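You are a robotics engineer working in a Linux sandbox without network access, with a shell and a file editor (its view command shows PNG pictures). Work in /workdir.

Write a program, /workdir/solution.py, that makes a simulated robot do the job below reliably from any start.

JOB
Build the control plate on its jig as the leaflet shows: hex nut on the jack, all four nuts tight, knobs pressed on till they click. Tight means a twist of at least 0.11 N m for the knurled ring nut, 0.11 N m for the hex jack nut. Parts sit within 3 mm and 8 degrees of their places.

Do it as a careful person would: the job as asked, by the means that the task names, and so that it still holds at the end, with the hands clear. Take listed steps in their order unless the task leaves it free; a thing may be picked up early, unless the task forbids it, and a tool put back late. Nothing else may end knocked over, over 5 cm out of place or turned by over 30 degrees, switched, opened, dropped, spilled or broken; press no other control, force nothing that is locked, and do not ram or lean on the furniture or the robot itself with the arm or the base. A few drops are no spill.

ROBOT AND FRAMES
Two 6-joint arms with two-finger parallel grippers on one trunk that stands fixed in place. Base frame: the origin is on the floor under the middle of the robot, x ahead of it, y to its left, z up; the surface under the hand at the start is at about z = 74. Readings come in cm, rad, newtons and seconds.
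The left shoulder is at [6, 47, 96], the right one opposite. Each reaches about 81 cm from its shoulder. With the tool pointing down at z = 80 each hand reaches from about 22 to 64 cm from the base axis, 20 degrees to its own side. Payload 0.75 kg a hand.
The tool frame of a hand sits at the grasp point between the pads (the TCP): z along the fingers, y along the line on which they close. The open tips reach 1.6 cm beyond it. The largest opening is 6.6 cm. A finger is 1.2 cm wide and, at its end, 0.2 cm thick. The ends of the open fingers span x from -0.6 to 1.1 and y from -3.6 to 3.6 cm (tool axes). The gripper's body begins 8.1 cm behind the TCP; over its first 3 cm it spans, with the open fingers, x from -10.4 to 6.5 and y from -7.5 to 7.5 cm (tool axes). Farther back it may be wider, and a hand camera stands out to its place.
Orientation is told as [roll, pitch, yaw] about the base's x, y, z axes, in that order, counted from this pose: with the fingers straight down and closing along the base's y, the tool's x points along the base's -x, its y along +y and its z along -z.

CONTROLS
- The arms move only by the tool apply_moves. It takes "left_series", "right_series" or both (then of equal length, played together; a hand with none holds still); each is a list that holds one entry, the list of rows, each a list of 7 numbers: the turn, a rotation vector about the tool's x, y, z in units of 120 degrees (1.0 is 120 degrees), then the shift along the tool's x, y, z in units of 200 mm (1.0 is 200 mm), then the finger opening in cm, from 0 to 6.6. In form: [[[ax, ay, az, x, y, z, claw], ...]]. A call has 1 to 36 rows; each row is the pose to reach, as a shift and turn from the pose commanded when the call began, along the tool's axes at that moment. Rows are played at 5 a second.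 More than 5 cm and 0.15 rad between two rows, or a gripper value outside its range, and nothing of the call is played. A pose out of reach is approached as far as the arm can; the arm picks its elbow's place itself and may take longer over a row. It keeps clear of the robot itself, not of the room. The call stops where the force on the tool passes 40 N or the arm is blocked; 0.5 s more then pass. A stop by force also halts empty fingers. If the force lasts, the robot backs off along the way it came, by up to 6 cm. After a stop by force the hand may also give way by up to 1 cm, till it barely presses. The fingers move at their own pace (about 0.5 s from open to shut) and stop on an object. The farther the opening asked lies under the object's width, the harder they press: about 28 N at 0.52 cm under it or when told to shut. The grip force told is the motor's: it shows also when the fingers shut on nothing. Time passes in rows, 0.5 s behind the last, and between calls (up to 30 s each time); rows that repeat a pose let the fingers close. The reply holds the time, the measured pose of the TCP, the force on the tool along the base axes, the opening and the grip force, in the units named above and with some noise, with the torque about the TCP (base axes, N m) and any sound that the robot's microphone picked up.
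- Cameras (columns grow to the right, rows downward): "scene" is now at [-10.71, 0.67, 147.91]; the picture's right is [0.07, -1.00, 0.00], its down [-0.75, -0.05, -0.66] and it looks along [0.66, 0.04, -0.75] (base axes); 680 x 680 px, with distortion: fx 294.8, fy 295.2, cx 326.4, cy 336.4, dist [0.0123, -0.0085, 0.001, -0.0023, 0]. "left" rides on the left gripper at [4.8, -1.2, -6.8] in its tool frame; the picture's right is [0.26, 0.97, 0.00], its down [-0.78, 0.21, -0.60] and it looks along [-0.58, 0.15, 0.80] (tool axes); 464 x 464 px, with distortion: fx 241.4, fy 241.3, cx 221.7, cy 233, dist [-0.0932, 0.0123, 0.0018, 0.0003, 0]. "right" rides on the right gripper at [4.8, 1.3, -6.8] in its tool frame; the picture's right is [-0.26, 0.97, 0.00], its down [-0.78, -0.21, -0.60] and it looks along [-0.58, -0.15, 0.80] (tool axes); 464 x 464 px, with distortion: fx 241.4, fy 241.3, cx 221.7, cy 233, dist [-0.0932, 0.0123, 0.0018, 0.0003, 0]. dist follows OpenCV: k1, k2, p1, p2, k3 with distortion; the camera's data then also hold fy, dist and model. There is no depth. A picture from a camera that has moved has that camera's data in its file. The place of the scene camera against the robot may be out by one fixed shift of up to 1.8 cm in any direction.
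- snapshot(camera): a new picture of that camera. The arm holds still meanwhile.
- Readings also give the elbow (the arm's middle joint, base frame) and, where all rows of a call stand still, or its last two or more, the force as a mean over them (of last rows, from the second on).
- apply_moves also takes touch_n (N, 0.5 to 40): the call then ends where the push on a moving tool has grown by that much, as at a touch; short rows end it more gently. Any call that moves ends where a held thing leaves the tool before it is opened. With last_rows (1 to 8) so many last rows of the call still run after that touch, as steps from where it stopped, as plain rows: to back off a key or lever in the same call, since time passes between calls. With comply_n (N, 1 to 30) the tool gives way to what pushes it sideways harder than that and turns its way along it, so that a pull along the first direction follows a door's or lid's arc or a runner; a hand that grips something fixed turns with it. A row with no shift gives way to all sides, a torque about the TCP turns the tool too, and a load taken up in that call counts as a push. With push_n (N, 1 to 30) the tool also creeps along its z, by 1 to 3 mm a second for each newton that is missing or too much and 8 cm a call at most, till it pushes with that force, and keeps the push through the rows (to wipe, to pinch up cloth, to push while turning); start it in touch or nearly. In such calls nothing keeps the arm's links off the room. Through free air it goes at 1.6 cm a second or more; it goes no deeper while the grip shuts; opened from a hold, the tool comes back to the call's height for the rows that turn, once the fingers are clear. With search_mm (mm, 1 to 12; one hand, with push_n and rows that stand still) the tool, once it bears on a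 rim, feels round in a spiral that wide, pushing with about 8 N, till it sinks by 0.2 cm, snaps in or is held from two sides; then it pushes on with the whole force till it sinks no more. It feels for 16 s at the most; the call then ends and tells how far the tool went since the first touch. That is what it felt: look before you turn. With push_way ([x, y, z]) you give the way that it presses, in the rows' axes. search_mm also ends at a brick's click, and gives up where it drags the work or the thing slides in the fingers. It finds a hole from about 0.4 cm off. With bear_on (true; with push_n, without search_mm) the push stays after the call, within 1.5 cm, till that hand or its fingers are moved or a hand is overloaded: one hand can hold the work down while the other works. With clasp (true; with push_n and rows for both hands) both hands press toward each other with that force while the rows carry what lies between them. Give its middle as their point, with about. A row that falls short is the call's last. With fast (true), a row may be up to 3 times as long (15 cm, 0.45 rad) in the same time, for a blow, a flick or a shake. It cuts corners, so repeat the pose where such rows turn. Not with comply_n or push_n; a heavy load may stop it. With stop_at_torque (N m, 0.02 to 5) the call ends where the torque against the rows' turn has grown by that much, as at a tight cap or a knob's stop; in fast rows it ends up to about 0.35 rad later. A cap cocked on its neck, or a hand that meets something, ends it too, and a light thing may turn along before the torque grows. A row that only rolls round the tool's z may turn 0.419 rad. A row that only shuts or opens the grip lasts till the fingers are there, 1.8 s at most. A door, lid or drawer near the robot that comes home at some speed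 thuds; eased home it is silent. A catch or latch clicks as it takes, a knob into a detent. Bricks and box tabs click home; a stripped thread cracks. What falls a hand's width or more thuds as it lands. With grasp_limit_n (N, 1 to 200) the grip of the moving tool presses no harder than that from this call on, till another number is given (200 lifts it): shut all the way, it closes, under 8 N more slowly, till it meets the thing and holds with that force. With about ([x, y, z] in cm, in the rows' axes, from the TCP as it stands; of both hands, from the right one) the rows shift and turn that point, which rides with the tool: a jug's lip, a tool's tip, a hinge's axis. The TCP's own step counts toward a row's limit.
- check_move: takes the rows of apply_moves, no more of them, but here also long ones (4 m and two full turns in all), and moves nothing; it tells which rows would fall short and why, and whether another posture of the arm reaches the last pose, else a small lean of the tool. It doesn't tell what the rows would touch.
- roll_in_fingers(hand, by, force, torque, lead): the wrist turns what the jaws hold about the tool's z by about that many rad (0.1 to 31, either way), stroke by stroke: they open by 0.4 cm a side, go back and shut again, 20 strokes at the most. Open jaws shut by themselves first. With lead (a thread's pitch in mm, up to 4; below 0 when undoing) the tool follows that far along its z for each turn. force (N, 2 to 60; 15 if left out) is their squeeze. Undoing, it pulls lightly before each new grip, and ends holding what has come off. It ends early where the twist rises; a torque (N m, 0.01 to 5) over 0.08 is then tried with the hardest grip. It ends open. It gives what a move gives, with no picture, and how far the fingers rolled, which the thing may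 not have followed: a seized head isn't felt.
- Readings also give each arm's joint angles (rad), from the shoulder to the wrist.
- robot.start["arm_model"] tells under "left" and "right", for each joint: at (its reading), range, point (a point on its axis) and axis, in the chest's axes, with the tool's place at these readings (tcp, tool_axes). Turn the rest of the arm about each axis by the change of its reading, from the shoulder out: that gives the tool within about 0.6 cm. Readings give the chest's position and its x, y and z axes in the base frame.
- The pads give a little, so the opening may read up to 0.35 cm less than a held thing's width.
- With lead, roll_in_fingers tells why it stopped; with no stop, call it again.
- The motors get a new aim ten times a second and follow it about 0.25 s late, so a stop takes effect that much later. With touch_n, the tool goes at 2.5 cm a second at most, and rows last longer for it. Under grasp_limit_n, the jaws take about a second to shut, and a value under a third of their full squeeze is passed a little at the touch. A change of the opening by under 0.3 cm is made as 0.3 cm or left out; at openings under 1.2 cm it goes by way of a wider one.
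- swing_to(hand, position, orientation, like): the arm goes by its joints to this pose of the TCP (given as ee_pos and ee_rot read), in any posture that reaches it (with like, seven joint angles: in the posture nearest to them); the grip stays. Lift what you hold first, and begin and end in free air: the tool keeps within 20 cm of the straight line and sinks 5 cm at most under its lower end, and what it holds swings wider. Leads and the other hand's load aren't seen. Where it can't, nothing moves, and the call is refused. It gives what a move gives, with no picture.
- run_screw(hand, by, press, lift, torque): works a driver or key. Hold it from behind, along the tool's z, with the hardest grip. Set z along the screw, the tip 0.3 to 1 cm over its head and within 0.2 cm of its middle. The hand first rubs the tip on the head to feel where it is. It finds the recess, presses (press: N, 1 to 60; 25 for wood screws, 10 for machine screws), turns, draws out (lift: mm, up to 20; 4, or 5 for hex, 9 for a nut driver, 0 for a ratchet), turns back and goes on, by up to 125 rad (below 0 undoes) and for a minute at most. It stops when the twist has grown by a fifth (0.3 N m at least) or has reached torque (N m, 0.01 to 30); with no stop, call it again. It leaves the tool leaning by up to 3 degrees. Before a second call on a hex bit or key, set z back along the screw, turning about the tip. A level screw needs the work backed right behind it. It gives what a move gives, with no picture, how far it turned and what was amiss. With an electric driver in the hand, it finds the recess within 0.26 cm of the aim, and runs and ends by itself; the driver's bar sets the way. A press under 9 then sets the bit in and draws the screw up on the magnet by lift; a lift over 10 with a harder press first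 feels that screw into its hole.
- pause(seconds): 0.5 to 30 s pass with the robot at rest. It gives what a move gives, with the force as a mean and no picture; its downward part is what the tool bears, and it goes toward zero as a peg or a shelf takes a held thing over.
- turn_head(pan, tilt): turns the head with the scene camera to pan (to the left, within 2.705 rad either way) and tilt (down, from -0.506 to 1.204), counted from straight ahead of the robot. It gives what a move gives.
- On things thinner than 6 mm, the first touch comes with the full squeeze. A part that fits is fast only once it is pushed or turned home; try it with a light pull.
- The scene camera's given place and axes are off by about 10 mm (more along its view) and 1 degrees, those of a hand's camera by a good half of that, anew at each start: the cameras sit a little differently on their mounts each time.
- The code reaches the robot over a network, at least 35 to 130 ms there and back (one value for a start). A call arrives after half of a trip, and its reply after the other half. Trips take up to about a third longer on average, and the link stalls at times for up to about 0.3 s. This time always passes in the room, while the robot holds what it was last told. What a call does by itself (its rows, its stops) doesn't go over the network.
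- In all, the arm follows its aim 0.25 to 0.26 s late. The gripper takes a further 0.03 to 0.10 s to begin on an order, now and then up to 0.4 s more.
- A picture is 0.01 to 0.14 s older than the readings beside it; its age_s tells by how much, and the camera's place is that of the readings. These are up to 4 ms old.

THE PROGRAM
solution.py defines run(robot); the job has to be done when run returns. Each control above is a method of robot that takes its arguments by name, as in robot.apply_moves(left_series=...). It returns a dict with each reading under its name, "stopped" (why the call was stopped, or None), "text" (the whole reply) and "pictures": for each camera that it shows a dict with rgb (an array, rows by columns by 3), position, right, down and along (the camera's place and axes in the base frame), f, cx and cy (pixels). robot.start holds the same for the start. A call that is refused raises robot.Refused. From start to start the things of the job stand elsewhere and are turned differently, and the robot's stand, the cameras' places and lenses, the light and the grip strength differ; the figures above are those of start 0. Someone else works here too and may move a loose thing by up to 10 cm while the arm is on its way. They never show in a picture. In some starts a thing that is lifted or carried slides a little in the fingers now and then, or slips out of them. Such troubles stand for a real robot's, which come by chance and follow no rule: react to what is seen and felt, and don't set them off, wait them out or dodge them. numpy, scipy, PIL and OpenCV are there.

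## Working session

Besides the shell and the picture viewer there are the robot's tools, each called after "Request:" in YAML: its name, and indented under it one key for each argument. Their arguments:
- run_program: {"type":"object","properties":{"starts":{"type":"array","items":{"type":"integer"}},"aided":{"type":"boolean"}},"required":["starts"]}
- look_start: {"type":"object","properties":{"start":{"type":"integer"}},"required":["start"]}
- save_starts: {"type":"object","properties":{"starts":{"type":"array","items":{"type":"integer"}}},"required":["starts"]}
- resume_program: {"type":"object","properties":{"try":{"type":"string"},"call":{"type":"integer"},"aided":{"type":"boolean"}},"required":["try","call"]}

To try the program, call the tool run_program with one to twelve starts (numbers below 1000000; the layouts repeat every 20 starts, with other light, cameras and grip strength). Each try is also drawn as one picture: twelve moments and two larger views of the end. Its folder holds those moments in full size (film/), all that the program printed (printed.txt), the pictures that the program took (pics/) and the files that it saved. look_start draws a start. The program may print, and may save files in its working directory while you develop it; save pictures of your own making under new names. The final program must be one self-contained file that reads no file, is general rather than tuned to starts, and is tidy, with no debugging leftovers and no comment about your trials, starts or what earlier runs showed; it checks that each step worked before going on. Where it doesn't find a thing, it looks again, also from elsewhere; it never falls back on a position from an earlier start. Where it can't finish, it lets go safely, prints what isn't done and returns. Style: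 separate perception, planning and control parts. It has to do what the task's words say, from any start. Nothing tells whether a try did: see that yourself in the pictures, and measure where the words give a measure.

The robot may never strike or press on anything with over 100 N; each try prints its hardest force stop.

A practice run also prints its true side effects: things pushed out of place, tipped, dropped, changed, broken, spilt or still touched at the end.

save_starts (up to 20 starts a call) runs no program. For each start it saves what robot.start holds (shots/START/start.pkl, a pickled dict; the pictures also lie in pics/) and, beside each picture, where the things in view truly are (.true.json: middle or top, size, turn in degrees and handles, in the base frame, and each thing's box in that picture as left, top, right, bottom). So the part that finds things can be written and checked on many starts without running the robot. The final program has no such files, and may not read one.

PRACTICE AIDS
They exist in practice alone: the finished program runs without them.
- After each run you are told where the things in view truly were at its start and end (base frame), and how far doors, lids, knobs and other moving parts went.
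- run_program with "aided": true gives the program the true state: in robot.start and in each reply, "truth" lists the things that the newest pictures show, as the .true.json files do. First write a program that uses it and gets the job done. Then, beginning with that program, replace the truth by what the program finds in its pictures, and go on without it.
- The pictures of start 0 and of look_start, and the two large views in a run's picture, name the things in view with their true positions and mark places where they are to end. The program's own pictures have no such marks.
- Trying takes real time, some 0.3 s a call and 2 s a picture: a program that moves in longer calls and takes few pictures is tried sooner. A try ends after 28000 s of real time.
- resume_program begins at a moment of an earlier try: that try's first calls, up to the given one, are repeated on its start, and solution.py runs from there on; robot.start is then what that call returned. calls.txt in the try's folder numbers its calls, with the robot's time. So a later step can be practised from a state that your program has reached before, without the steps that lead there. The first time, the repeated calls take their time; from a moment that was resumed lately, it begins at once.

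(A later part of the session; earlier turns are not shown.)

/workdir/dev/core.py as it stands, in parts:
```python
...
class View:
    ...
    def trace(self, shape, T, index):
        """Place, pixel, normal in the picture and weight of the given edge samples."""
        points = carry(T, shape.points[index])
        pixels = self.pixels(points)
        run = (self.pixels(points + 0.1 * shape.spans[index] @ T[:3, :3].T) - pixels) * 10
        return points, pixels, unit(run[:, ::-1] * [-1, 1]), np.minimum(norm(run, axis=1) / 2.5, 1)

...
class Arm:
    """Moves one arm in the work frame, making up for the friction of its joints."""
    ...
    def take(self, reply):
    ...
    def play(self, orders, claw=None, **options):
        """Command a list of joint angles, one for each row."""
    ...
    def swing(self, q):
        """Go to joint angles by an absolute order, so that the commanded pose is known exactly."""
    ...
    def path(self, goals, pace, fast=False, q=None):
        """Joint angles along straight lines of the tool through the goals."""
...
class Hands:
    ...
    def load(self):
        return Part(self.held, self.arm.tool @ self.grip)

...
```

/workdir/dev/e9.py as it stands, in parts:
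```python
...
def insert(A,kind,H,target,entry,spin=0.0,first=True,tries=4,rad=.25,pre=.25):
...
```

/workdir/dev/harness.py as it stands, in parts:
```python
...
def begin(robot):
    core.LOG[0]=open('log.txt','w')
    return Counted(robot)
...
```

View /workdir/v/m.png

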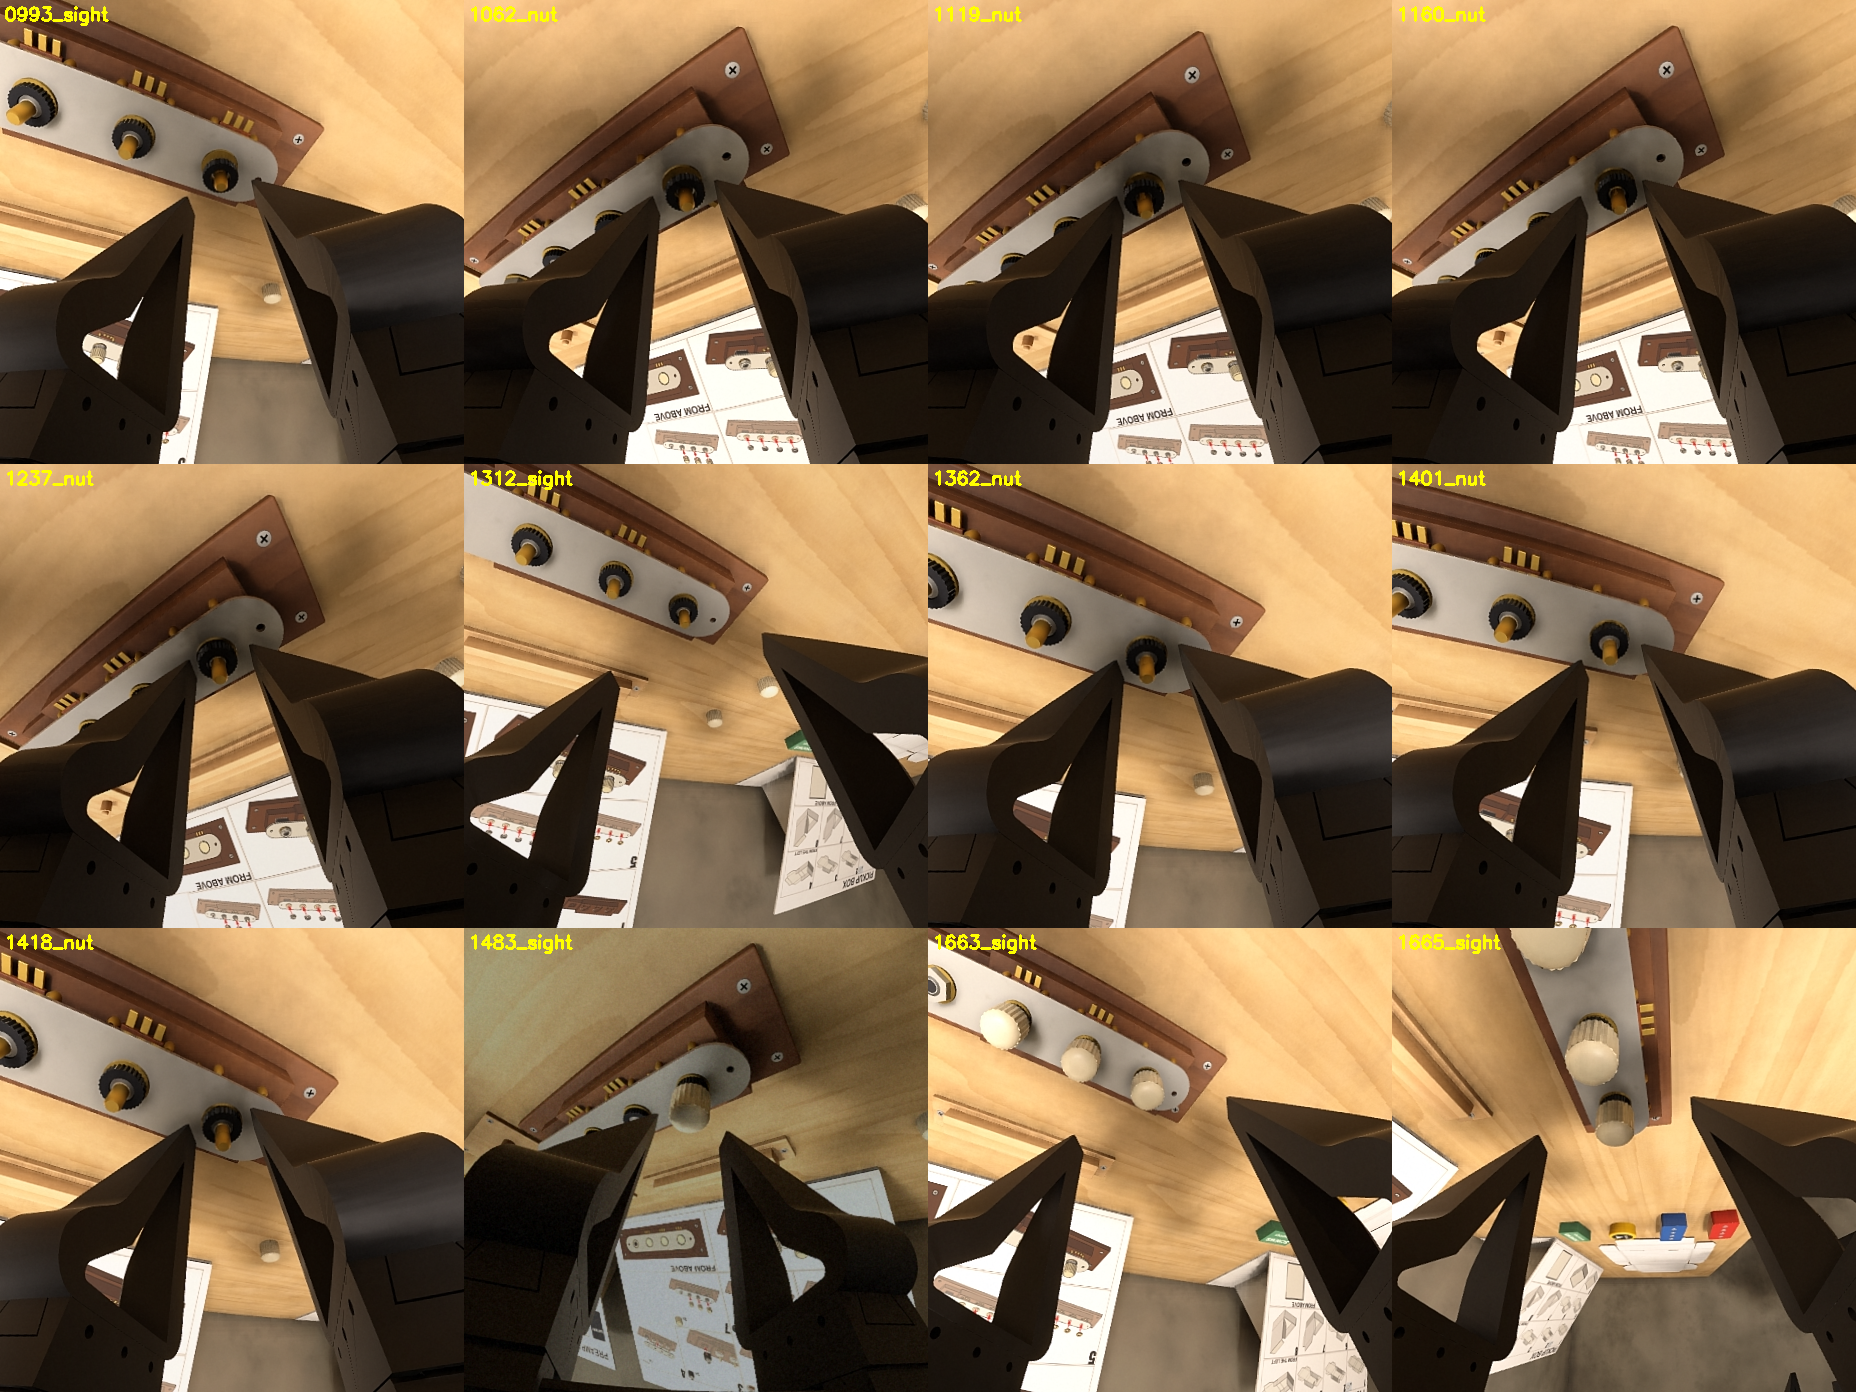

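```bash
cd /workdir; cat dev/tr.py; python3 dev/tr.py 045_start184 993 1062 | cut -c1-230; sed -n '/^def plan_stroke/,/^def plan_order/p' src/7_plan.py; sed -n '/^def plan_order/,$p' src/7_plan.py
```

```text
import sys,pickle,glob,numpy as np
np.set_printoptions(precision=0,suppress=True,linewidth=220)
R=sorted(glob.glob(f'/workdir/runs/*{sys.argv[1]}'))[-1]; a,b=int(sys.argv[2]),int(sys.argv[3])
f=open(R+'/trace.pkl','rb'); last=None
def I(v): return '['+' '.join(f'{x:4.0f}' for x in v)+']'
while True:
    try: d=pickle.load(f)
    except EOFError: break
    if a<=d['n']<=b and last is not None and last['side']==d['side']:
        print(d['n'],'/'.join(d['who'][1:3])[:18].ljust(18),'tip',' '.join(f'{x:6.2f}' for x in d['tip']),'do',I((d['order']-last['order'])[:5]*1e3),'dq',I((d['q']-last['q'])[:5]*1e3),'lag',I((d['q']-d['order'])[:5]*1e3),'u',I(d['used'][:3]*10),'F',I(d['force']),f"{d['opening']:.2f}",'STOP' if d['stopped'] else '')
    if d['n']==b: print('lagmodel',d['lag']*1e3,'q',np.round(d['q']*1000))
    last=d
994 follow/move        tip  -0.14   6.42   6.61 do [ -37  107 -155  130  157] dq [ -34   78 -187  128  180] lag [   3   14    0   -2    9] u [   0   10    0] F [ -15  -13    0] 2.76 
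996 follow/move        tip   0.14   6.55   4.88 do [   0   25   21    1  -47] dq [  -1   24   12    1  -45] lag [   2   13   -9   -2   11] u [   0   10   10] F [   2    1    2] 2.76 
997 nudge/glide        tip  -0.16   6.39   4.15 do [   0    9    0    6    8] dq [  -1    2   19    6   -9] lag [   1    7   10   -2   -6] u [   0   10   10] F [  -6   -5    2] 2.76 
998 nudge/glide        tip  -0.19   6.35   3.75 do [   0    2   -0    2  -15] dq [   0   12  -12   -1    6] lag [   1   17   -1   -5   15] u [   1   10   10] F [ -11  -12    2] 2.76 
999 nudge/glide        tip  -0.07   6.51   3.37 do [   0    0   -0    3   -9] dq [   0   -0   15    2  -26] lag [   1   16   13   -6   -2] u [   1   10   10] F [  12   11    6] 2.79 
1000 follow/move        tip  -0.12   6.38   3.77 do [   5  -11    5  -12   12] dq [  -0    1  -17   -3   25] lag [  -4   28   -9    3   11] u [  10   10   10] F [   8    8    1] 2.76 
1001 nudge/glide        tip  -0.22   6.45   3.78 do [   0    0   -0    6   -6] dq [   2   -3    5   -0   -3] lag [  -2   25   -4   -3   14] u [  10   10   10] F [  -8   -8    0] 2.76 
1002 nudge/glide        tip  -0.02   6.57   3.45 do [  -0    0   -0   -4   -7] dq [  -0    3    5   -1  -20] lag [  -2   28    2   -1    1] u [  10   10   10] F [  10    9    1] 2.76 
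1003 steady/take_nut    tip   0.04   6.69   3.99 do [   0  -12    0    0    0] dq [   0   -2  -13    1   12] lag [  -2   38  -12    1   13] u [  10    5   10] F [   4    5    0] 2.76 
1004 clamp/take_nut     tip   0.01   6.69   3.82 do [   0   15    1   -0    0] dq [   1   -2   10   -3   -9] lag [  -1   21   -3   -2    4] u [  10   10   10] F [  14   11    8] 1.58 
1005 follow/turn_nut    tip   0.18   6.10   3.90 do [  66    0    0 -257   19] dq [  63  -10   18 -248    1] lag [  -4   11   16    6  -14] u [  10   10   10] F [  -2   -2    0] 1.58 
1006 steady/screw_down  tip   0.08   6.08   3.88 do [   0  -12    0    0    0] dq [   2    1   -1   -2    5] lag [  -2   24   15    4   -9] u [  10    5   10] F [   3    2   -1] 2.57 
1007 follow/take_nut    tip   0.39   6.76   4.70 do [ -80    0    0  277  -23] dq [ -75   -1  -24  271   -4] lag [   3   23   -9   -2   10] u [   0    5   10] F [ -14  -13   -0] 2.57 
1008 nudge/glide        tip  -0.18   6.32   3.71 do [   0   18    0    6   19] dq [  -1   12    6    5   16] lag [   2   17   -3   -3    7] u [   0   10   10] F [  -7   -7    1] 2.57 
1009 nudge/glide        tip   0.04   6.55   3.48 do [   0    1   -0    4  -18] dq [   0    2    4    1  -21] lag [   2   19    1   -6    3] u [   1   10   10] F [   7    6    2] 2.57 
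1010 follow/move        tip  -0.32   6.32   3.41 do [  15  -10    2  -33   14] dq [   9   -5   10  -24   11] lag [  -3   23    9    3   -1] u [  10   10   10] F [ -11  -10    0] 2.57 
1011 follow/move        tip  -0.32   6.34   3.71 do [   0   -5   -3   -0    2] dq [   2   -3   -4   -4    7] lag [  -2   26    8   -0    4] u [  10   10   10] F [  -8   -8   -0] 2.57 
1012 nudge/glide        tip   0.08   6.68   3.93 do [  -0    1   -0   -1  -14] dq [   0   -2   -1   -2  -21] lag [  -1   23    7   -1   -3] u [  10   10   10] F [   8    7    1] 2.57 
1013 nudge/glide        tip  -0.32   6.36   3.61 do [  -0    0    0   -0   13] dq [   0    0    9    1   13] lag [  -1   23   15   -0   -3] u [  10   10   10] F [ -10  -11   -1] 2.57 
1014 nudge/glide        tip  -0.14   6.48   3.48 do [  -0    1   -0   -1  -20] dq [   0    0    5   -2  -16] lag [  -1   23   20   -1    0] u [  10   10   10] F [  -2   -2   -0] 2.57 
1015 steady/take_nut    tip   0.05   6.67   3.69 do [   0  -12    0    0    0] dq [  -0   -1   -4    2   -7] lag [  -1   34   16    0   -7] u [  10    3   10] F [  13   11   -1] 2.57 
1016 clamp/take_nut     tip  -0.01   6.65   3.65 do [   0   15    1   -0    0] dq [   2   -5   12   -4   -7] lag [   1   14   27   -3  -14] u [  10   10   10] F [  12   11    2] 1.58 
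1017 follow/turn_nut    tip   0.47   6.18   3.98 do [  66    0    0 -250   -2] dq [  59   11  -30 -244   28] lag [  -6   24   -3    3   16] u [  10   10   10] F [ -16  -17   -0] 1.55 
1018 steady/screw_down  tip   0.34   6.40   3.63 do [   0  -12    0    0    0] dq [   4   -1   14   -1  -18] lag [  -2   36   11    3   -3] u [  10    3   10] F [  12   12   -1] 2.64 
1019 follow/take_nut    tip  -0.08   6.63   4.11 do [ -80    0    0  291   15] dq [ -77   -5   -7  285   19] lag [   2   31    4   -2    2] u [   0    3   10] F [ -11   -8    0] 2.64 
1020 nudge/glide        tip  -0.13   6.52   3.94 do [  -0   12    0   -5    1] dq [   1   -2    9   -4   -4] lag [   3   17   13   -1   -4] u [   0   10   10] F [   7    7    2] 2.64 
1021 steady/take_nut    tip  -0.01   6.57   4.15 do [   0  -12    0    0    0] dq [  -1    1  -10    0    5] lag [   2   30    3   -1    1] u [   0    3   10] F [   9    9   -0] 2.64 
1022 nudge/glide        tip  -0.17   6.39   3.90 do [   0   12    0    2    2] dq [  -1   -0    9    1    1] lag [   1   17   12   -2    1] u [   0   10   10] F [ -12  -11   -1] 2.64 
1023 nudge/glide        tip  -0.03   6.54   3.91 do [   0    0   -0    2  -13] dq [  -0    0   -0    2  -10] lag [   1   17   12   -2    4] u [   0   10   10] F [  -3   -2    2] 2.64 
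1024 steady/take_nut    tip   0.10   6.65   4.21 do [   0  -12    0    0    0] dq [  -0    1  -11    0    5] lag [   1   30    0   -2    9] u [   0    3   10] F [  -8   -7   -0] 2.64 
1025 follow/move        tip  -0.09   6.53   4.46 do [   0  -24  -24   -5   34] dq [   1   -2   -6   -1   19] lag [   2   52   18    1   -6] u [   0    0    0] F [   1    0   -6] 2.64 
1026 nudge/glide        tip   0.07   6.59   4.51 do [  -0   27   -0   -0  -10] dq [  -0   -1    1   -2   -8] lag [   1   24   19   -1   -4] u [   0   10    0] F [   0    0   -1] 2.64 
1027 nudge/glide        tip  -0.04   6.61   4.55 do [   0    5    0    4    6] dq [   0   -2    2    4    2] lag [   1   17   22   -2   -8] u [   0   10    0] F [ -12  -10   -1] 2.64 
1028 nudge/glide        tip  -0.04   6.58   4.32 do [  -0    5    0   -3   -0] dq [  -0    1    6    0   -7] lag [   1   13   27    2  -14] u [   0   10    0] F [   9    9    1] 2.64 
1029 nudge/glide        tip  -0.01   6.48   4.32 do [  -0    3    0   -0    1] dq [  -0    2   -5   -4    6] lag [   1   12   22   -2   -8] u [   0   10    0] F [ -12  -11    0] 2.64 
1030 nudge/glide        tip   0.09   6.64   4.57 do [   0    3    0    5   -8] dq [   0   -2   -4    1   -2] lag [   1    7   18   -5   -3] u [   1   10    0] F [  -4   -5    1] 2.64 
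1031 nudge/glide        tip  -0.16   6.52   4.00 do [   0    5    0    1    9] dq [  -1    1   16    6   -8] lag [   1    3   34   -1  -19] u [   1   10    0] F [  -7   -7    0] 2.64 
1032 steady/take_nut    tip  -0.13   6.56   4.28 do [   0  -12    0    0    0] dq [   0    1  -11   -0   10] lag [   1   16   23   -1   -9] u [   1    5    0] F [   9    9    0] 2.64 
1033 follow/move        tip  -0.07   6.64   5.24 do [   0  -43   -2   -4   16] dq [   1  -14   -3   -2   11] lag [   2   45   21    0  -15] u [   1    0    0] F [  10   10   -4] 2.64 
1034 nudge/glide        tip   0.24   6.82   5.89 do [  -0   33    0   -3  -14] dq [  -1    1  -22   -2    9] lag [   1   12   -1    2    8] u [   0   10    0] F [  -3   -2    2] 2.64 
1035 nudge/glide        tip  -0.21   6.35   4.62 do [   0   18    0   -0   15] dq [  -0   15   10   -2    7] lag [   1    9    9    0   -0] u [   0   10    0] F [  -5   -3    1] 2.64 
1036 nudge/glide        tip   0.05   6.63   3.98 do [   0    7   -0    4  -24] dq [  -0   11    0    3  -28] lag [   0   14   10   -1   -4] u [   1   10    0] F [  -5   -3    1] 2.64 
1037 nudge/glide        tip  -0.15   6.48   3.78 do [   0    0    0    0   13] dq [   0    2    3    0    7] lag [   1   15   12   -1  -11] u [   1   10    0] F [  -1   -0    0] 2.64 
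1038 steady/take_nut    tip  -0.33   6.30   3.51 do [   0  -12    0    0    0] dq [  -0   -0    9   -0    1] lag [   0   27   22   -1   -9] u [   1    4    0] F [  12   11    0] 2.67 
1039 follow/move        tip  -0.25   6.39   3.82 do [  15  -13   22  -36  -21] dq [  12  -14   15  -33  -14] lag [  -3   27   15    2   -3] u [  10   10   10] F [  12   10   -0] 2.64 
1040 nudge/glide        tip  -0.14   6.50   3.85 do [  -0    0   -0   -0  -10] dq [   0    1   -2   -1   -5] lag [  -2   27   12    2    2] u [  10   10   10] F [ -10  -10   -1] 2.64 
1041 steady/take_nut    tip  -0.12   6.52   3.85 do [   0  -12    0    0    0] dq [   0   -1    1   -1   -2] lag [  -2   39   13    1    0] u [  10    4   10] F [   8    7   -2] 2.64 
1042 clamp/take_nut     tip  -0.09   6.51   3.93 do [   0   15    1   -0    0] dq [  -0   -4    5   -1   -4] lag [  -2   20   17   -1   -4] u [  10   10   10] F [   2    2    1] 1.55 
1043 follow/turn_nut    tip   0.22   6.14   4.26 do [  65    0    0 -246    4] dq [  62   -6    4 -242    4] lag [  -5   14   21    3   -4] u [  10   10   10] F [ -10  -13   -2] 1.55 
1044 steady/screw_down  tip   0.13   6.26   4.27 do [   0  -12    0    0    0] dq [   2   -0   -0    0   -0] lag [  -3   26   20    3   -5] u [  10    4   10] F [  -7   -9   -2] 2.64 
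1045 follow/take_nut    tip   0.00   6.42   4.24 do [ -81    0    0  274    3] dq [ -75    1   -2  266   -0] lag [   3   27   19   -5   -8] u [   0    4   10] F [  -6   -6   -1] 2.64 
1046 nudge/glide        tip   0.07   6.72   4.64 do [   0    7   -0    6   -9] dq [  -0   -1  -11    9    2] lag [   3   20    8   -2    4] u [   0    7   10] F [  -2   -0    1] 2.64 
1047 nudge/glide        tip  -0.13   6.49   4.14 do [  -0    6    0   -4   13] dq [  -1   -1   17    0   -6] lag [   2   13   25    2  -16] u [   0   10   10] F [  -4   -2   -0] 2.64 
1048 nudge/glide        tip  -0.08   6.52   4.09 do [   0    4   -0    0  -12] dq [  -1    0    1    1   -4] lag [   1   10   26    3   -7] u [   0   10   10] F [  -2   -0    1] 2.64 
1049 nudge/glide        tip  -0.05   6.55   4.07 do [   0    3   -0    3   -2] dq [   1    3   -5   -1    2] lag [   2   10   21   -1   -3] u [   0   10   10] F [  -1   -1    2] 2.64 
1050 nudge/glide        tip  -0.04   6.54   4.06 do [   0    2    0    0   -0] dq [  -0    0   -0    0   -0] lag [   2    8   21   -1   -3] u [   0   10   10] F [  -6   -4    2] 2.64 
1051 nudge/glide        tip   0.03   6.57   4.07 do [   0    2    0    1    0] dq [  -0   -5   10    0  -12] lag [   1    1   31   -2  -15] u [   0   10   10] F [  -9   -8    1] 2.64 
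1052 nudge/glide        tip  -0.08   6.45   3.70 do [   0    2    0    2    4] dq [  -0    7   -2   -1    4] lag [   1    6   29   -5  -14] u [   1   10   10] F [   0    1    1] 2.64 
1053 steady/take_nut    tip  -0.17   6.47   4.07 do [   0  -12    0    0    0] dq [   0   -6   -0    3    8] lag [   2   12   28   -1   -6] u [   1    4   10] F [ -11   -9   -1] 2.64 
1054 nudge/glide        tip   0.06   6.62   3.91 do [  -0    2   -0   -3  -11] dq [  -0    3    0   -2  -16] lag [   1   12   29   -1  -12] u [   1    5   10] F [   3    1   -0] 2.64 
1055 nudge/glide        tip  -0.03   6.55   4.09 do [   0    0    0    3    8] dq [  -0   -2   -2    2   10] lag [   1   10   27   -2  -10] u [   1    5   10] F [ -12  -11   -1] 2.64 
1056 nudge/glide        tip  -0.03   6.56   4.01 do [   0    3    0    1    0] dq [   0    2   -0    0   -1] lag [   1    9   26   -3  -12] u [   1    6   10] F [   8    7    1] 2.64 
1057 nudge/glide        tip  -0.04   6.53   3.91 do [   0    1    0    0    2] dq [  -0   -1    5    0   -4] lag [   1    7   31   -3  -18] u [   1    7   10] F [   8    6    1] 2.64 
1058 steady/take_nut    tip  -0.06   6.54   3.90 do [   0  -12    0    0    0] dq [   0    2   -3   -1    2] lag [   1   21   28   -4  -15] u [   1    0   10] F [  11   10    0] 2.64 
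1059 clamp/take_nut     tip  -0.09   6.53   4.12 do [   0    3    1   -0    0] dq [   0    1  -10   -1   13] lag [   2   19   17   -4   -3] u [   1    2   10] F [  -4   -4    0] 1.55 
1060 follow/turn_nut    tip   0.22   6.15   4.16 do [  80    0    0 -285    5] dq [  75   -2    3 -280    1] lag [  -4   17   19    1   -7] u [  10    2   10] F [  -6   -7   -2] 1.55 
1061 steady/screw_down  tip   0.12   6.24   4.14 do [   0    0    0    0    0] dq [   2    0    0   -1    0] lag [  -2   17   20    0   -7] u [  10    2   10] F [   2    1   -0] 2.64 
def plan_stroke(arm, nut, height, brief):
    """The grip from which a nut is turned furthest clockwise, by how much, and how far the wrist sways.

    For a brief stroke the wrist does not sway."""
    out = nut.middle - arm.shoulder
    heading, length = np.arctan2(out[1], out[0]), arm.linkage.hand + TIP_Z
    place = upright(nut.middle * [1, 1, 0], heading)
    for short in np.arange(0, 9, 0.1):      # how far the wrist stays short of the nut
        leaning = short > length * PAD_TILT
        sway = SWAY * (leaning and not brief)
        half = np.arctan2(sway, short) + np.arcsin(length * PAD_TILT / np.hypot(sway, short)) if leaning else 2.6
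        yaw = half
        if nut.kind is HEX_NUT:
            ahead = 0.5 if leaning and brief else 0.1
            yaw -= (heading + half - yaw_of(nut.T) + ahead) % HEX_NUT.period - ahead
        if leaning:
            wrist = turn(-UP * yaw) @ [-short, -np.clip(short * np.tan(min(yaw, 1.5)), -sway, sway), 0] / length
            start = place @ hold(0, yaw, np.arcsin(wrist[0]), -np.arcsin(wrist[1]))
        else:
            start = place @ pose(R=turn(-Y_AXIS * short / length)) @ hold(0, yaw, 0) @ pose(X_AXIS * 0.15)
        start = shifted(start, UP * (height - finger_ends(start, nut.kind.grip_width).mean()))
        if not arm.beyond_reach(shifted(start, UP * 0.5)).any():
            return Stroke(start, yaw + half, sway, leaning and brief)
    raise Trouble(f"the {nut.kind.name} is out of reach")


def plan_order(arms):
def plan_order(arms):
    """All steps in the leaflet's order; nuts within easy reach come first, as they steady the work for the rest."""
    def stretch(step):
        tool = step.pose(step.rest) @ hold(0, 0, 0)
        return min(norm(arm.beyond_reach(tool)) for arm in arms) * (step.kind in NUTS)

    return [step for stage in STAGES for step in sorted(stage, key=stretch)]
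```

```bash
cd /workdir; cat > dev/t45.py <<'E'
import pickle,glob,numpy as np,sys
rows=[]
for R in sorted(glob.glob('/workdir/runs/04[15]_start*')):
    f=open(R+'/trace.pkl','rb'); last=None
    while True:
        try: d=pickle.load(f)
        except EOFError: break
        if last is not None and last['side']==d['side'] and d['who'][1] in('steady','nudge') and d['who'][2] in('take_nut','glide') and abs(d['order'][2]-last['order'][2])<1e-3:
            rows.append((d['q'][2],d['order'][2],(d['q']-last['q'])[2],d['tip'][2]-last['tip'][2],d['who'][1]=='steady',int(R[-3:])))
        last=d
r=np.array(rows)
for a in np.arange(0.34,1.0,0.03):
    s=r[(r[:,1]>=a)&(r[:,1]<a+0.03)]; t=s[s[:,4]==1]
    if len(s)>3: print(f'{a:.2f} n={len(s):4d} rms dq2={1e3*np.sqrt((s[:,2]**2).mean()):.1f} p95={1e3*np.percentile(abs(s[:,2]),95):.1f}  steady n={len(t)} dz rms={np.sqrt((t[:,3]**2).mean()) if len(t) else 0:.3f}', sorted(set(s[:,5].astype(int)%20)))
E
python3 dev/t45.py; grep -n "PAD_TILT\|SWAY" src/*.py | head; sed -n 1,200p src/7_plan.py
```

```text
0.34 n= 224 rms dq2=10.5 p95=21.7  steady n=36 dz rms=0.234 [np.int64(2), np.int64(3), np.int64(4), np.int64(8), np.int64(9), np.int64(11), np.int64(19)]
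0.37 n= 987 rms dq2=9.9 p95=20.6  steady n=203 dz rms=0.245 [np.int64(1), np.int64(2), np.int64(3), np.int64(4), np.int64(6), np.int64(8), np.int64(9), np.int64(17), np.int64(19)]
0.40 n= 335 rms dq2=9.7 p95=20.4  steady n=59 dz rms=0.213 [np.int64(1), np.int64(2), np.int64(3), np.int64(4), np.int64(6), np.int64(8), np.int64(9), np.int64(17)]
0.43 n= 316 rms dq2=9.1 p95=17.1  steady n=50 dz rms=0.174 [np.int64(1), np.int64(2), np.int64(3), np.int64(4), np.int64(6), np.int64(8), np.int64(10), np.int64(11), np.int64(13), np.int64(17), np.int64(19)]
0.46 n= 205 rms dq2=8.3 p95=16.3  steady n=24 dz rms=0.165 [np.int64(1), np.int64(2), np.int64(3), np.int64(4), np.int64(6), np.int64(7), np.int64(8), np.int64(9), np.int64(10), np.int64(13), np.int64(17), np.int64(19)]
0.49 n= 282 rms dq2=6.7 p95=13.9  steady n=28 dz rms=0.142 [np.int64(0), np.int64(1), np.int64(2), np.int64(3), np.int64(4), np.int64(5), np.int64(6), np.int64(8), np.int64(9), np.int64(10), np.int64(11), np.int64(12), np.int64(13), np.int64(17), np.int64(19)]
0.52 n= 187 rms dq2=6.6 p95=14.9  steady n=3 dz rms=0.157 [np.int64(0), np.int64(1), np.int64(2), np.int64(3), np.int64(4), np.int64(5), np.int64(6), np.int64(7), np.int64(8), np.int64(9), np.int64(12), np.int64(13), np.int64(19)]
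0.55 n= 187 rms dq2=6.0 p95=12.6  steady n=12 dz rms=0.167 [np.int64(0), np.int64(1), np.int64(2), np.int64(3), np.int64(4), np.int64(5), np.int64(6), np.int64(8), np.int64(9), np.int64(10), np.int64(11), np.int64(12), np.int64(13), np.int64(17)]
0.58 n= 147 rms dq2=5.7 p95=13.4  steady n=0 dz rms=0.000 [np.int64(0), np.int64(1), np.int64(2), np.int64(3), np.int64(6), np.int64(7), np.int64(8), np.int64(9), np.int64(10), np.int64(12), np.int64(13), np.int64(17), np.int64(19)]
0.61 n= 124 rms dq2=5.5 p95=11.3  steady n=0 dz rms=0.000 [np.int64(0), np.int64(1), np.int64(2), np.int64(3), np.int64(4), np.int64(5), np.int64(6), np.int64(7), np.int64(8), np.int64(9), np.int64(10), np.int64(13), np.int64(19)]
0.64 n= 139 rms dq2=4.4 p95=8.3  steady n=4 dz rms=0.038 [np.int64(0), np.int64(1), np.int64(2), np.int64(3), np.int64(4), np.int64(6), np.int64(7), np.int64(8), np.int64(9), np.int64(10), np.int64(11), np.int64(12), np.int64(13), np.int64(19)]
0.67 n= 147 rms dq2=5.2 p95=10.8  steady n=6 dz rms=0.070 [np.int64(1), np.int64(2), np.int64(3), np.int64(4), np.int64(6), np.int64(7), np.int64(8), np.int64(9), np.int64(12), np.int64(13), np.int64(17)]
0.70 n= 157 rms dq2=4.3 p95=9.5  steady n=3 dz rms=0.086 [np.int64(1), np.int64(2), np.int64(3), np.int64(4), np.int64(5), np.int64(6), np.int64(7), np.int64(8), np.int64(9), np.int64(12), np.int64(17), np.int64(19)]
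0.73 n= 229 rms dq2=4.3 p95=9.2  steady n=15 dz rms=0.049 [np.int64(0), np.int64(1), np.int64(2), np.int64(3), np.int64(4), np.int64(5), np.int64(6), np.int64(7), np.int64(8), np.int64(10), np.int64(12), np.int64(13), np.int64(17), np.int64(19)]
0.76 n= 311 rms dq2=3.5 p95=7.9  steady n=42 dz rms=0.062 [np.int64(1), np.int64(2), np.int64(3), np.int64(4), np.int64(5), np.int64(6), np.int64(7), np.int64(8), np.int64(9), np.int64(10), np.int64(11), np.int64(12), np.int64(13), np.int64(17), np.int64(19)]
0.79 n= 197 rms dq2=4.3 p95=9.2  steady n=23 dz rms=0.060 [np.int64(1), np.int64(2), np.int64(3), np.int64(4), np.int64(5), np.int64(6), np.int64(8), np.int64(9), np.int64(10), np.int64(11), np.int64(13), np.int64(17), np.int64(19)]
0.82 n= 209 rms dq2=4.0 p95=8.8  steady n=27 dz rms=0.076 [np.int64(0), np.int64(2), np.int64(4), np.int64(5), np.int64(6), np.int64(7), np.int64(8), np.int64(9), np.int64(10), np.int64(13), np.int64(17), np.int64(19)]
0.85 n= 179 rms dq2=4.3 p95=8.6  steady n=22 dz rms=0.068 [np.int64(0), np.int64(2), np.int64(3), np.int64(4), np.int64(5), np.int64(6), np.int64(7), np.int64(8), np.int64(9), np.int64(10), np.int64(11), np.int64(12), np.int64(13), np.int64(19)]
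0.88 n=  24 rms dq2=3.2 p95=8.1  steady n=0 dz rms=0.000 [np.int64(0), np.int64(1), np.int64(2), np.int64(4), np.int64(6), np.int64(9), np.int64(13), np.int64(17)]
0.91 n=  90 rms dq2=3.5 p95=7.5  steady n=0 dz rms=0.000 [np.int64(0), np.int64(1), np.int64(4), np.int64(5), np.int64(6), np.int64(7), np.int64(9), np.int64(12), np.int64(17), np.int64(19)]
0.94 n= 269 rms dq2=3.1 p95=6.4  steady n=12 dz rms=0.061 [np.int64(1), np.int64(3), np.int64(4), np.int64(5), np.int64(6), np.int64(7), np.int64(9), np.int64(10), np.int64(11), np.int64(12), np.int64(13), np.int64(17), np.int64(19)]
0.97 n= 203 rms dq2=3.2 p95=8.4  steady n=10 dz rms=0.100 [np.int64(1), np.int64(2), np.int64(3), np.int64(4), np.int64(5), np.int64(6), np.int64(7), np.int64(9), np.int64(10), np.int64(12), np.int64(17), np.int64(19)]
src/7_plan.py:9:PAD_TILT = deg(3.5)                         # how far the fingers may be off level on a nut
src/7_plan.py:10:SWAY = 2.2                                  # how far the wrist may sway to keep them so
src/7_plan.py:281:        leaning = short > length * PAD_TILT
src/7_plan.py:282:        sway = SWAY * (leaning and not brief)
src/7_plan.py:283:        half = np.arctan2(sway, short) + np.arcsin(length * PAD_TILT / np.hypot(sway, short)) if leaning else 2.6


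# ============================================================ planning

LEANS = deg([0] + [way * lean for lean in (3, 6, 9, 12, 16, 20, 25, 30, 35, 40, 45) for way in (-1, 1)])
RELAY_COST = 1.5
SPREAD_TO_TAKE = 1.6                        # how much wider than a part the fingers come down
SPREAD_TO_TURN = 0.95                       # and how much wider than a nut they turn back
PAD_TILT = deg(3.5)                         # how far the fingers may be off level on a nut
SWAY = 2.2                                  # how far the wrist may sway to keep them so
UNSEEN_HEIGHT = 3.3                         # no loose thing is taller


def hold(height, yaw, lean, tilt=0.0, width=0.0, offset=0.0):
    """The tool's pose in the frame of a part that it holds, the low corner of the higher tip at a height."""
    frame = turn(UP * yaw) @ turn(X_AXIS * tilt)
    R = frame @ turn(Y_AXIS * lean) @ FINGERS_DOWN
    inset = min(0.22, 1.5 * abs(lean))
    rise = (TIP_X1 - TIP[0] - inset) * abs(np.sin(lean)) - width / 2 * abs(np.tan(tilt))
    return pose(UP * height + frame @ (offset, 0, rise) - R @ (TIP - X_AXIS * np.sign(lean) * inset), R)


def grasp_yaws(kind):
    return deg([90, 270] if kind is PLATE else np.arange(0, 360, 60 if kind is HEX_NUT else 10))


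@functools.cache
def grasps(kind):
    """Ways to hold a kind of part, by turn about its axis and by variant, and what speaks against each."""
    variants = [(lean, 0, 0) for lean in LEANS]
    if kind is PLATE:
        variants = list(itertools.product(LEANS, deg([0, -4, 4, -8, 8, -12, 12]), np.arange(-6, 7) * 1.05))
    table = np.array([[hold(kind.grip_height, yaw, lean, tilt, kind.grip_width, offset)
                       for lean, tilt, offset in variants] for yaw in grasp_yaws(kind)])
    drawback = np.array([(offset / 5) ** 2 / 2 for _, _, offset in variants])
    if kind is POT:     # the camera should see its tab
        drawback = drawback + 0.7 * np.clip(table[..., 0, 0], 0, 1)
    return table, drawback


@functools.cache
def side_grasps(kind):
    """Ways to hold a small part from any side that keep clear of its own body, and what speaks against each."""
    waist = UP * (kind.height / 2 if kind in RINGS else kind.grip_height + 0.33)
    points = hand_points(kind.grip_width + 0.2, kind.grip_width + SPREAD_TO_TAKE)
    table, drawback = [], []
    for yaw, lean, offset in itertools.product(grasp_yaws(kind), deg(np.arange(-130, 131, 10)), (-0.3, 0, 0.3)):
        R = turn(UP * yaw) @ turn(Y_AXIS * lean) @ FINGERS_DOWN
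        T = pose(waist - R @ (TIP + (offset, 0, -0.2 - kind.leeway)), R)
        if kind.shape.distance(carry(T, points)).min() > 0:
            table.append(T)
            drawback.append((lean / kind.easy_lean) ** 2 / 5 + abs(offset))
    return np.array(table), np.array(drawback)


def hand_points(*openings):
    """Points on the outside of the hand, in its tool frame."""
    tip, root = FINGER_END[:4], FINGER_END[4:]
    rings = [tip + (root - tip) * share for share in (0, 0.12, 0.26, 0.42, 0.6, 0.8, 1)]
    finger = np.vstack([np.vstack([ring[:2], np.linspace(ring[2], ring[3], 4)]) for ring in rings] + [FINGER_ROOT[4:8]])
    fingers = [(finger + Y_AXIS * opening / 2) * [1, side, 1] for opening in openings for side in (1, -1)]
    return np.vstack(fingers + [HAND_BODY.corners])


class Obstacles:
    """What the hand has to keep clear of."""

    def __init__(self, bodies):
        self.relief = Relief(bodies)
        self.near, self.wide = (cv2.dilate(self.relief.grid, cv2.getStructuringElement(cv2.MORPH_ELLIPSE, (size, size)))
                                for size in (3, 11))

    @staticmethod
    def heights(points, grid):
        """How high points lie over a relief and over the leaflets."""
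        return points[..., 2] - np.maximum(grid[Relief.cells(points)], (points[..., 0] - LEAFLET_FOOT) / LEAFLET_SLANT)

    def clearance(self, points):
        """How far points lie over all that is known and over any loose thing that is not."""
        return min(self.heights(points, self.wide).min(), points[..., 2].min() - UNSEEN_HEIGHT)

    def free(self, point, radius):
        disc = np.vstack([level(circle(r, sides=16), 0) for r in np.arange(0.3, radius, 0.6)])
        return not self.wide[Relief.cells(point + disc)].any()


def spread_over(tools, points):
    return points @ tools[..., :3, :3].swapaxes(-1, -2) + tools[..., None, :3, 3]


def rate_poses(arm, obstacles, kind, tools, extra=0.0, openings=None):
    """For tool poses that take or leave a part: what speaks against each, and how far it has to be raised.

    With extra leeway for raising, the arm's limits are also taken less strictly."""
    cost, lift = np.full(tools.shape[:-2], np.inf), np.zeros(tools.shape[:-2])
    joints = arm.cal.joints(tools)
    slack = np.minimum(arm.linkage.slack(joints), arm.slack(shifted(tools, UP * 2.5)))
    lean, tilt = np.arccos(np.clip(-tools[..., 2, 2], -1, 1)), abs(tools[..., 2, 1])
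    good = (slack > (-0.03 if extra else 0.005)) & (lean < deg(58 if extra else 52)) & (tilt < (0.32 if extra else 0.24))
    if good.any():
        openings = openings or (kind.grip_width + 0.6 * (kind is not PLATE), kind.grip_width + SPREAD_TO_TAKE)
        points = spread_over(tools[good], hand_points(*openings))
        lift[good] = np.maximum(-obstacles.heights(points, obstacles.near).min(-1), 0)
        crowding = np.clip(-obstacles.heights(points, obstacles.wide) - lift[good, None], 0, 0.5).mean(-1)
        cost[good] = 12 * crowding
    cost += ((lean / kind.easy_lean) ** 2 + (tilt / 0.16) ** 2 + (lift / kind.leeway) ** 2) / 2
    cost += 0.3 * np.clip(1 - slack / 0.04, 0, 2) + 0.5 * np.clip(2 - joints[..., 2] / 0.35, 0, 1) ** 2
    cost += 0.06 * (joints[..., 5] / 2) ** 4
    return np.where(lift > kind.leeway + extra, np.inf, cost), lift


def pairings(first, second):
    """For each turn of a part between two places: the least cost of a grasp that suits both, and its index."""
    total = np.array([first + np.roll(second, -steps, 0) for steps in range(len(first))]).reshape(len(first), -1)
    return total.min(1), total.argmin(1)


def same_looks(kind, count):
    """The steps out of count to a full turn after which a kind of part looks the same."""
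    return range(0, count, 1 if kind.period is None else max(1, round(kind.period * count / (2 * np.pi))))


def waysides(arms, obstacles, kind):
    """Free places where a part can be set down, those best reached by both arms first."""
    def remoteness(point):
        return max(norm((point - arm.shoulder)[:2]) for arm in arms)

    if kind is PLATE:
        return [pose(PLATE_STAND)]
    places = []
    grid = [np.array([x, y, 0.0]) for x in np.arange(BENCH[0] + 5, -5, 2.5) for y in np.arange(-12, 21, 2.5)]
    for point in sorted(grid, key=remoteness):
        if len(places) < 3 and all(norm(point - p) > 4 for p in places) and obstacles.free(point, 3.5):
            places.append(point)
    if kind in RINGS:
        around = level(circle(0.78, sides=8), 0)
        pegs = [peg for peg in PEGS if obstacles.relief.at(peg + around).max() < PEG_TOP - 0.3]
        places += sorted(pegs, key=remoteness)[:2]
    return [pose(point) for point in places]


Carry = collections.namedtuple("Carry", "cost arm part grasp touch target direct")


def plan_carry(arms, obstacles, part, goal):
    """The best way to take a part to its goal, or else to a wayside from which it can be taken there."""
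    kind = part.kind
    table, drawback = grasps(kind)
    count, plans = len(table), []

    def rate(arm, T):
        return rate_poses(arm, obstacles, kind, T @ table)

    def add(cost, arm, index, target, direct):
        lift = takes[arm][1].flat[index]
        grasp = inverse(part.T) @ shifted(part.T @ table.reshape(-1, 4, 4)[index], UP * lift)
        touch = lift > 0 and (kind in RINGS or kind is PLATE and part.T[2, 3] < 1)
        plans.append(Carry(cost, arm, part, grasp, bool(touch), target, direct))

    takes = {arm: rate(arm, part.T) for arm in arms}
    leaves = {}
    for arm in arms:
        cost = rate(arm, goal)[0]
        leaves[arm] = np.min([np.roll(cost, -steps, 0) for steps in same_looks(kind, count)], axis=0)
        total = takes[arm][0] + leaves[arm] + drawback
        add(total.min(), arm, total.argmin(), goal, True)
    if kind is not PLATE and min(plan.cost for plan in plans) > RELAY_COST:
        for place in waysides(arms, obstacles, kind):
            there = {arm: rate(arm, place)[0] for arm in arms}
            onward = np.min([pairings(leaves[arm], there[arm])[0] for arm in arms], axis=0)
            for arm in arms:
                cost, index = pairings(takes[arm][0], there[arm])
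                steps = (cost + onward).argmin()
                target = place @ upright((0, 0, 0), 2 * np.pi * steps / count)
                add(RELAY_COST + cost[steps] + onward[steps], arm, index[steps], target, False)
    return min(plans, key=lambda plan: plan.cost)


def plan_righting(arms, obstacles, part):
    """The best way to take a small part that has fallen over, so that it can be set aside more upright."""
    table, drawback = side_grasps(part.kind)
    plans = []
    for arm in arms:
        cost, lift = rate_poses(arm, obstacles, part.kind, part.T @ table)
        cost += drawback + RELAY_COST
        best = cost.argmin()
        grasp = inverse(part.T) @ shifted(part.T @ table[best], UP * lift[best])
        plans.append(Carry(cost[best], arm, part, grasp, False, None, False))
    return min(plans, key=lambda plan: plan.cost)


def plan_drag(obstacles, part):
    """The level shift that takes a part to the most open and even ground near by."""
    points = carry(part.T, part.kind.shape.points[::2])
    around = (points[:, None] + level(circle(1.2, sides=6), 0)).reshape(-1, 3)

    def cost(shift):
        in_the_way = obstacles.relief.at(np.array([around + shift * share for share in (0.3, 0.6, 1)]))
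        off_the_bench = 1 - on_bench(around + 2 * shift).mean()
        return np.maximum(in_the_way - points[:, 2].min(), 0).mean() + in_the_way[-1].std() + 9 * off_the_bench
```

```bash
cd /workdir; cat dev/harness.py; cat dev/exp.py; cat src/0_dev.py; cat > dev/jit.py <<'E'
from harness import *
def run(robot):
    robot=begin(robot)
    arm=Arm(robot,'right')
    np.set_printoptions(precision=1,suppress=True,linewidth=200)
    def show(tag):
        r=arm.reply
        print(tag,'pos',np.round(r['right_ee_pos'],2).tolist(),'J',r['right_joint angles'],'q',np.round(arm.q[1:5]*1e3),'chest',r.get('chest position'),r.get('chest axes',[[0]])[0])
    for bend in (0.39,):
        q=np.array([0.75,-0.25,bend,0,np.pi/2+0.25-bend,0]); arm.swing(q); show('swung')
        for i in range(8):
            arm.take(robot.pause(seconds=0.5)); show('pause')
        for i in range(8):
            arm.play([arm.order]); show('zero1')
        for i in range(6):
            arm.play([arm.order]*6); show('zero6')
        for i in range(8):
            arm.play([arm.order+np.array([0,0,0,0,0,0.1*(-1)**i])]*2); show('roll')
        for i in range(8):
            arm.play([arm.order+np.array([0,0.006*(-1)**i,0,0,0,0])]*2); show('shoulder')
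E
cat > solution.py <<'E'
import sys; sys.path.insert(0,'/workdir/dev')
from jit import run
E
```

```text
import pickle, os, time, glob
import numpy as np
import core
from core import *
class Counted:
    """counts calls, keeps truth"""
    def __init__(s,robot): s.r=robot; s.start=robot.start; s.Refused=robot.Refused; s.truth=robot.start.get('truth'); s.last=None
    def __getattr__(s,n):
        if n.startswith('__') or n=='r': raise AttributeError(n)
        f=getattr(s.r,n)
        def g(**k):
            core.CALLS[0]+=1
            r=f(**k)
            if 'truth' in r: s.truth=r['truth']
            s.last=r
            return r
        return g
    def __reduce__(s): return (int,())
def begin(robot):
    core.LOG[0]=open('log.txt','w')
    return Counted(robot)
def save(name,state):
    pickle.dump((core.CALLS[0],state),open(f'ck_{name}.pkl','wb')); note('CHECKPOINT',name); print('ck',name,core.CALLS[0])
def load(path):
    n,state=pickle.load(open(path,'rb')); core.CALLS[0]=n
    return state
def truth_parts(truth,origin):
    out=[]
    if isinstance(truth,dict): truth=truth['things']
    for t in truth:
        c=np.array(t['centre'])-origin; yaw=deg(t['yaw']+90)
        k={'control pot':POT,'jack socket':JACK,'bare control plate':PLATE,'brass washer':WASHER,'knurled ring nut':RING_NUT,'hex jack nut':HEX_NUT,'cream dome knob':KNOB}.get(t['name'])
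        if k is None: continue
        c[2]-=k.height/2
        if k is POT: c[:2]+=0.65*np.array([np.cos(yaw),np.sin(yaw)])
        if k in (POT,JACK,KNOB) and c[2]<0.3: c[2]=0
        out.append((k,upright(c,yaw)))
    return out
def overlay(view,items,scale=2,centre=None,half=None):
    im=cv2.resize(view.rgb[...,::-1],None,fx=scale,fy=scale,interpolation=cv2.INTER_CUBIC)
    for shape,T,col in items:
        idx=view.visible(shape,T)
        if len(idx)==0: continue
        for p in view.pixels(carry(T,shape.points[idx])):
            cv2.circle(im,tuple(np.round(((p+.5)*scale-.5)*16).astype(int)),12,col,-1,cv2.LINE_AA,4)
    if centre is not None:
        c=(view.pixels(np.array(centre,float))*scale).astype(int); h=int(half*scale)
        im=cv2.copyMakeBorder(im,h,h,h,h,0); c=np.clip(c,0,464*scale); im=im[c[1]:c[1]+2*h,c[0]:c[0]+2*h]
    return im
from main import *
def restore(robot,run,ck,n):
    job=start(robot,f'/workdir/runs/{run}/ck{ck:04d}.pkl'); core.CALLS[0]=n
    f=open(f'/workdir/runs/{run}/trace.pkl','rb'); L={}
    while True:
        try: d=pickle.load(f); L[d['n']]=d
        except EOFError: break
    d=L[n]; arm=[a for a in job.hands.arms if a.side==d['side']][0]; job.hands.arm=arm
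    arm.order=d['order'].copy(); arm.lag=d['lag'].copy(); arm.play_used=d['used'].copy(); arm.take(robot.start); arm.in_step=False
    return job,arm,L
def show(job,arm,tag,pic=True):
    r=arm.reply
    print(tag,'t',r['time_s'],'tip',arm.tip.round(2),'lag',((arm.q-arm.order)*1e3).round(0),'J',r[arm.side+'_joint angles'],'F',arm.force,'op',arm.opening)
    if pic:
        v=arm.snapshot(); t=job.robot.truth
        t=t['things'] if isinstance(t,dict) else t
        print('   ',[(x['name'].split()[-1],np.round(x['centre'],2).tolist(),x['yaw']) for x in t if x['name'].split()[-1] in('nut','washer','pot','plate') and abs(x['centre'][0]-45)<1.5])
def run(robot):
    job,arm,L=restore(robot,'041_start166',526,575); arm.claw=2.61
    H=job.hands; goal=shifted(arm.tool,np.array([0,-2.1,3.45])-arm.tip)
    H.rise(2.5); arm.swing(arm.order); H.look()
    for k in range(45):
        variant='ABC'[k%3]
        arm.move(shifted(goal,UP*0.7),pace=0.8)
        for _ in range(10):
            miss=carry(goal,TIP)-arm.tip
            if miss[2]>-0.03: break
            arm.nudge(np.r_[miss[:2],-max(-miss[2]*0.5-CREEP,0)])
        z=arm.tip.copy(); down=arm.bearing(0.2); rows=[arm.order, arm.taken_up(down * [0, 1, 0, 0, 0, 0]) + down]
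        if variant=='A': arm.play(rows,0,grasp_limit_n=200)
        if variant=='B': arm.play(rows,0,grasp_limit_n=40)
        if variant=='C': arm.play(rows[:1],1.95,grasp_limit_n=200); z=arm.tip.copy(); arm.play(rows,0)
        print(k,variant,z.round(2),'->',(arm.tip-z).round(2),arm.opening,arm.reply['left_grasp_force'],arm.reply['time_s'])
        arm.relax(2.61); H.rise(1.2)
def note(*a):
    import numpy as np
    def f(x):
        if isinstance(x,np.ndarray): return np.array2string(x,precision=3,suppress_small=True,max_line_width=250)
        if isinstance(x,(float,np.floating)): return f'{x:.3f}'
        return str(x)
    line=' '.join([f'[{CALLS[0]}]']+[f(x) for x in a])
    if LOG[0] is None: print(line)
    else: LOG[0].write(line+'\n'); LOG[0].flush()
CALLS=[0]; LOG=[None]
LAGS=[]
SHOWN=[None]
def SHOW(*a):
    if SHOWN[0]: SHOWN[0](*a)
CHECKS=[None]
def CHECK(*a):
    if CHECKS[0]: CHECKS[0](*a)
def TEXT(side, reply):
    if reply.get("stopped") or "heard" in reply["text"]: note('TEXT', side, reply["stopped"], [l for l in reply["text"].split("\n") if not l.startswith(("left_", "right_", "chest", "head pan", "time"))])
```

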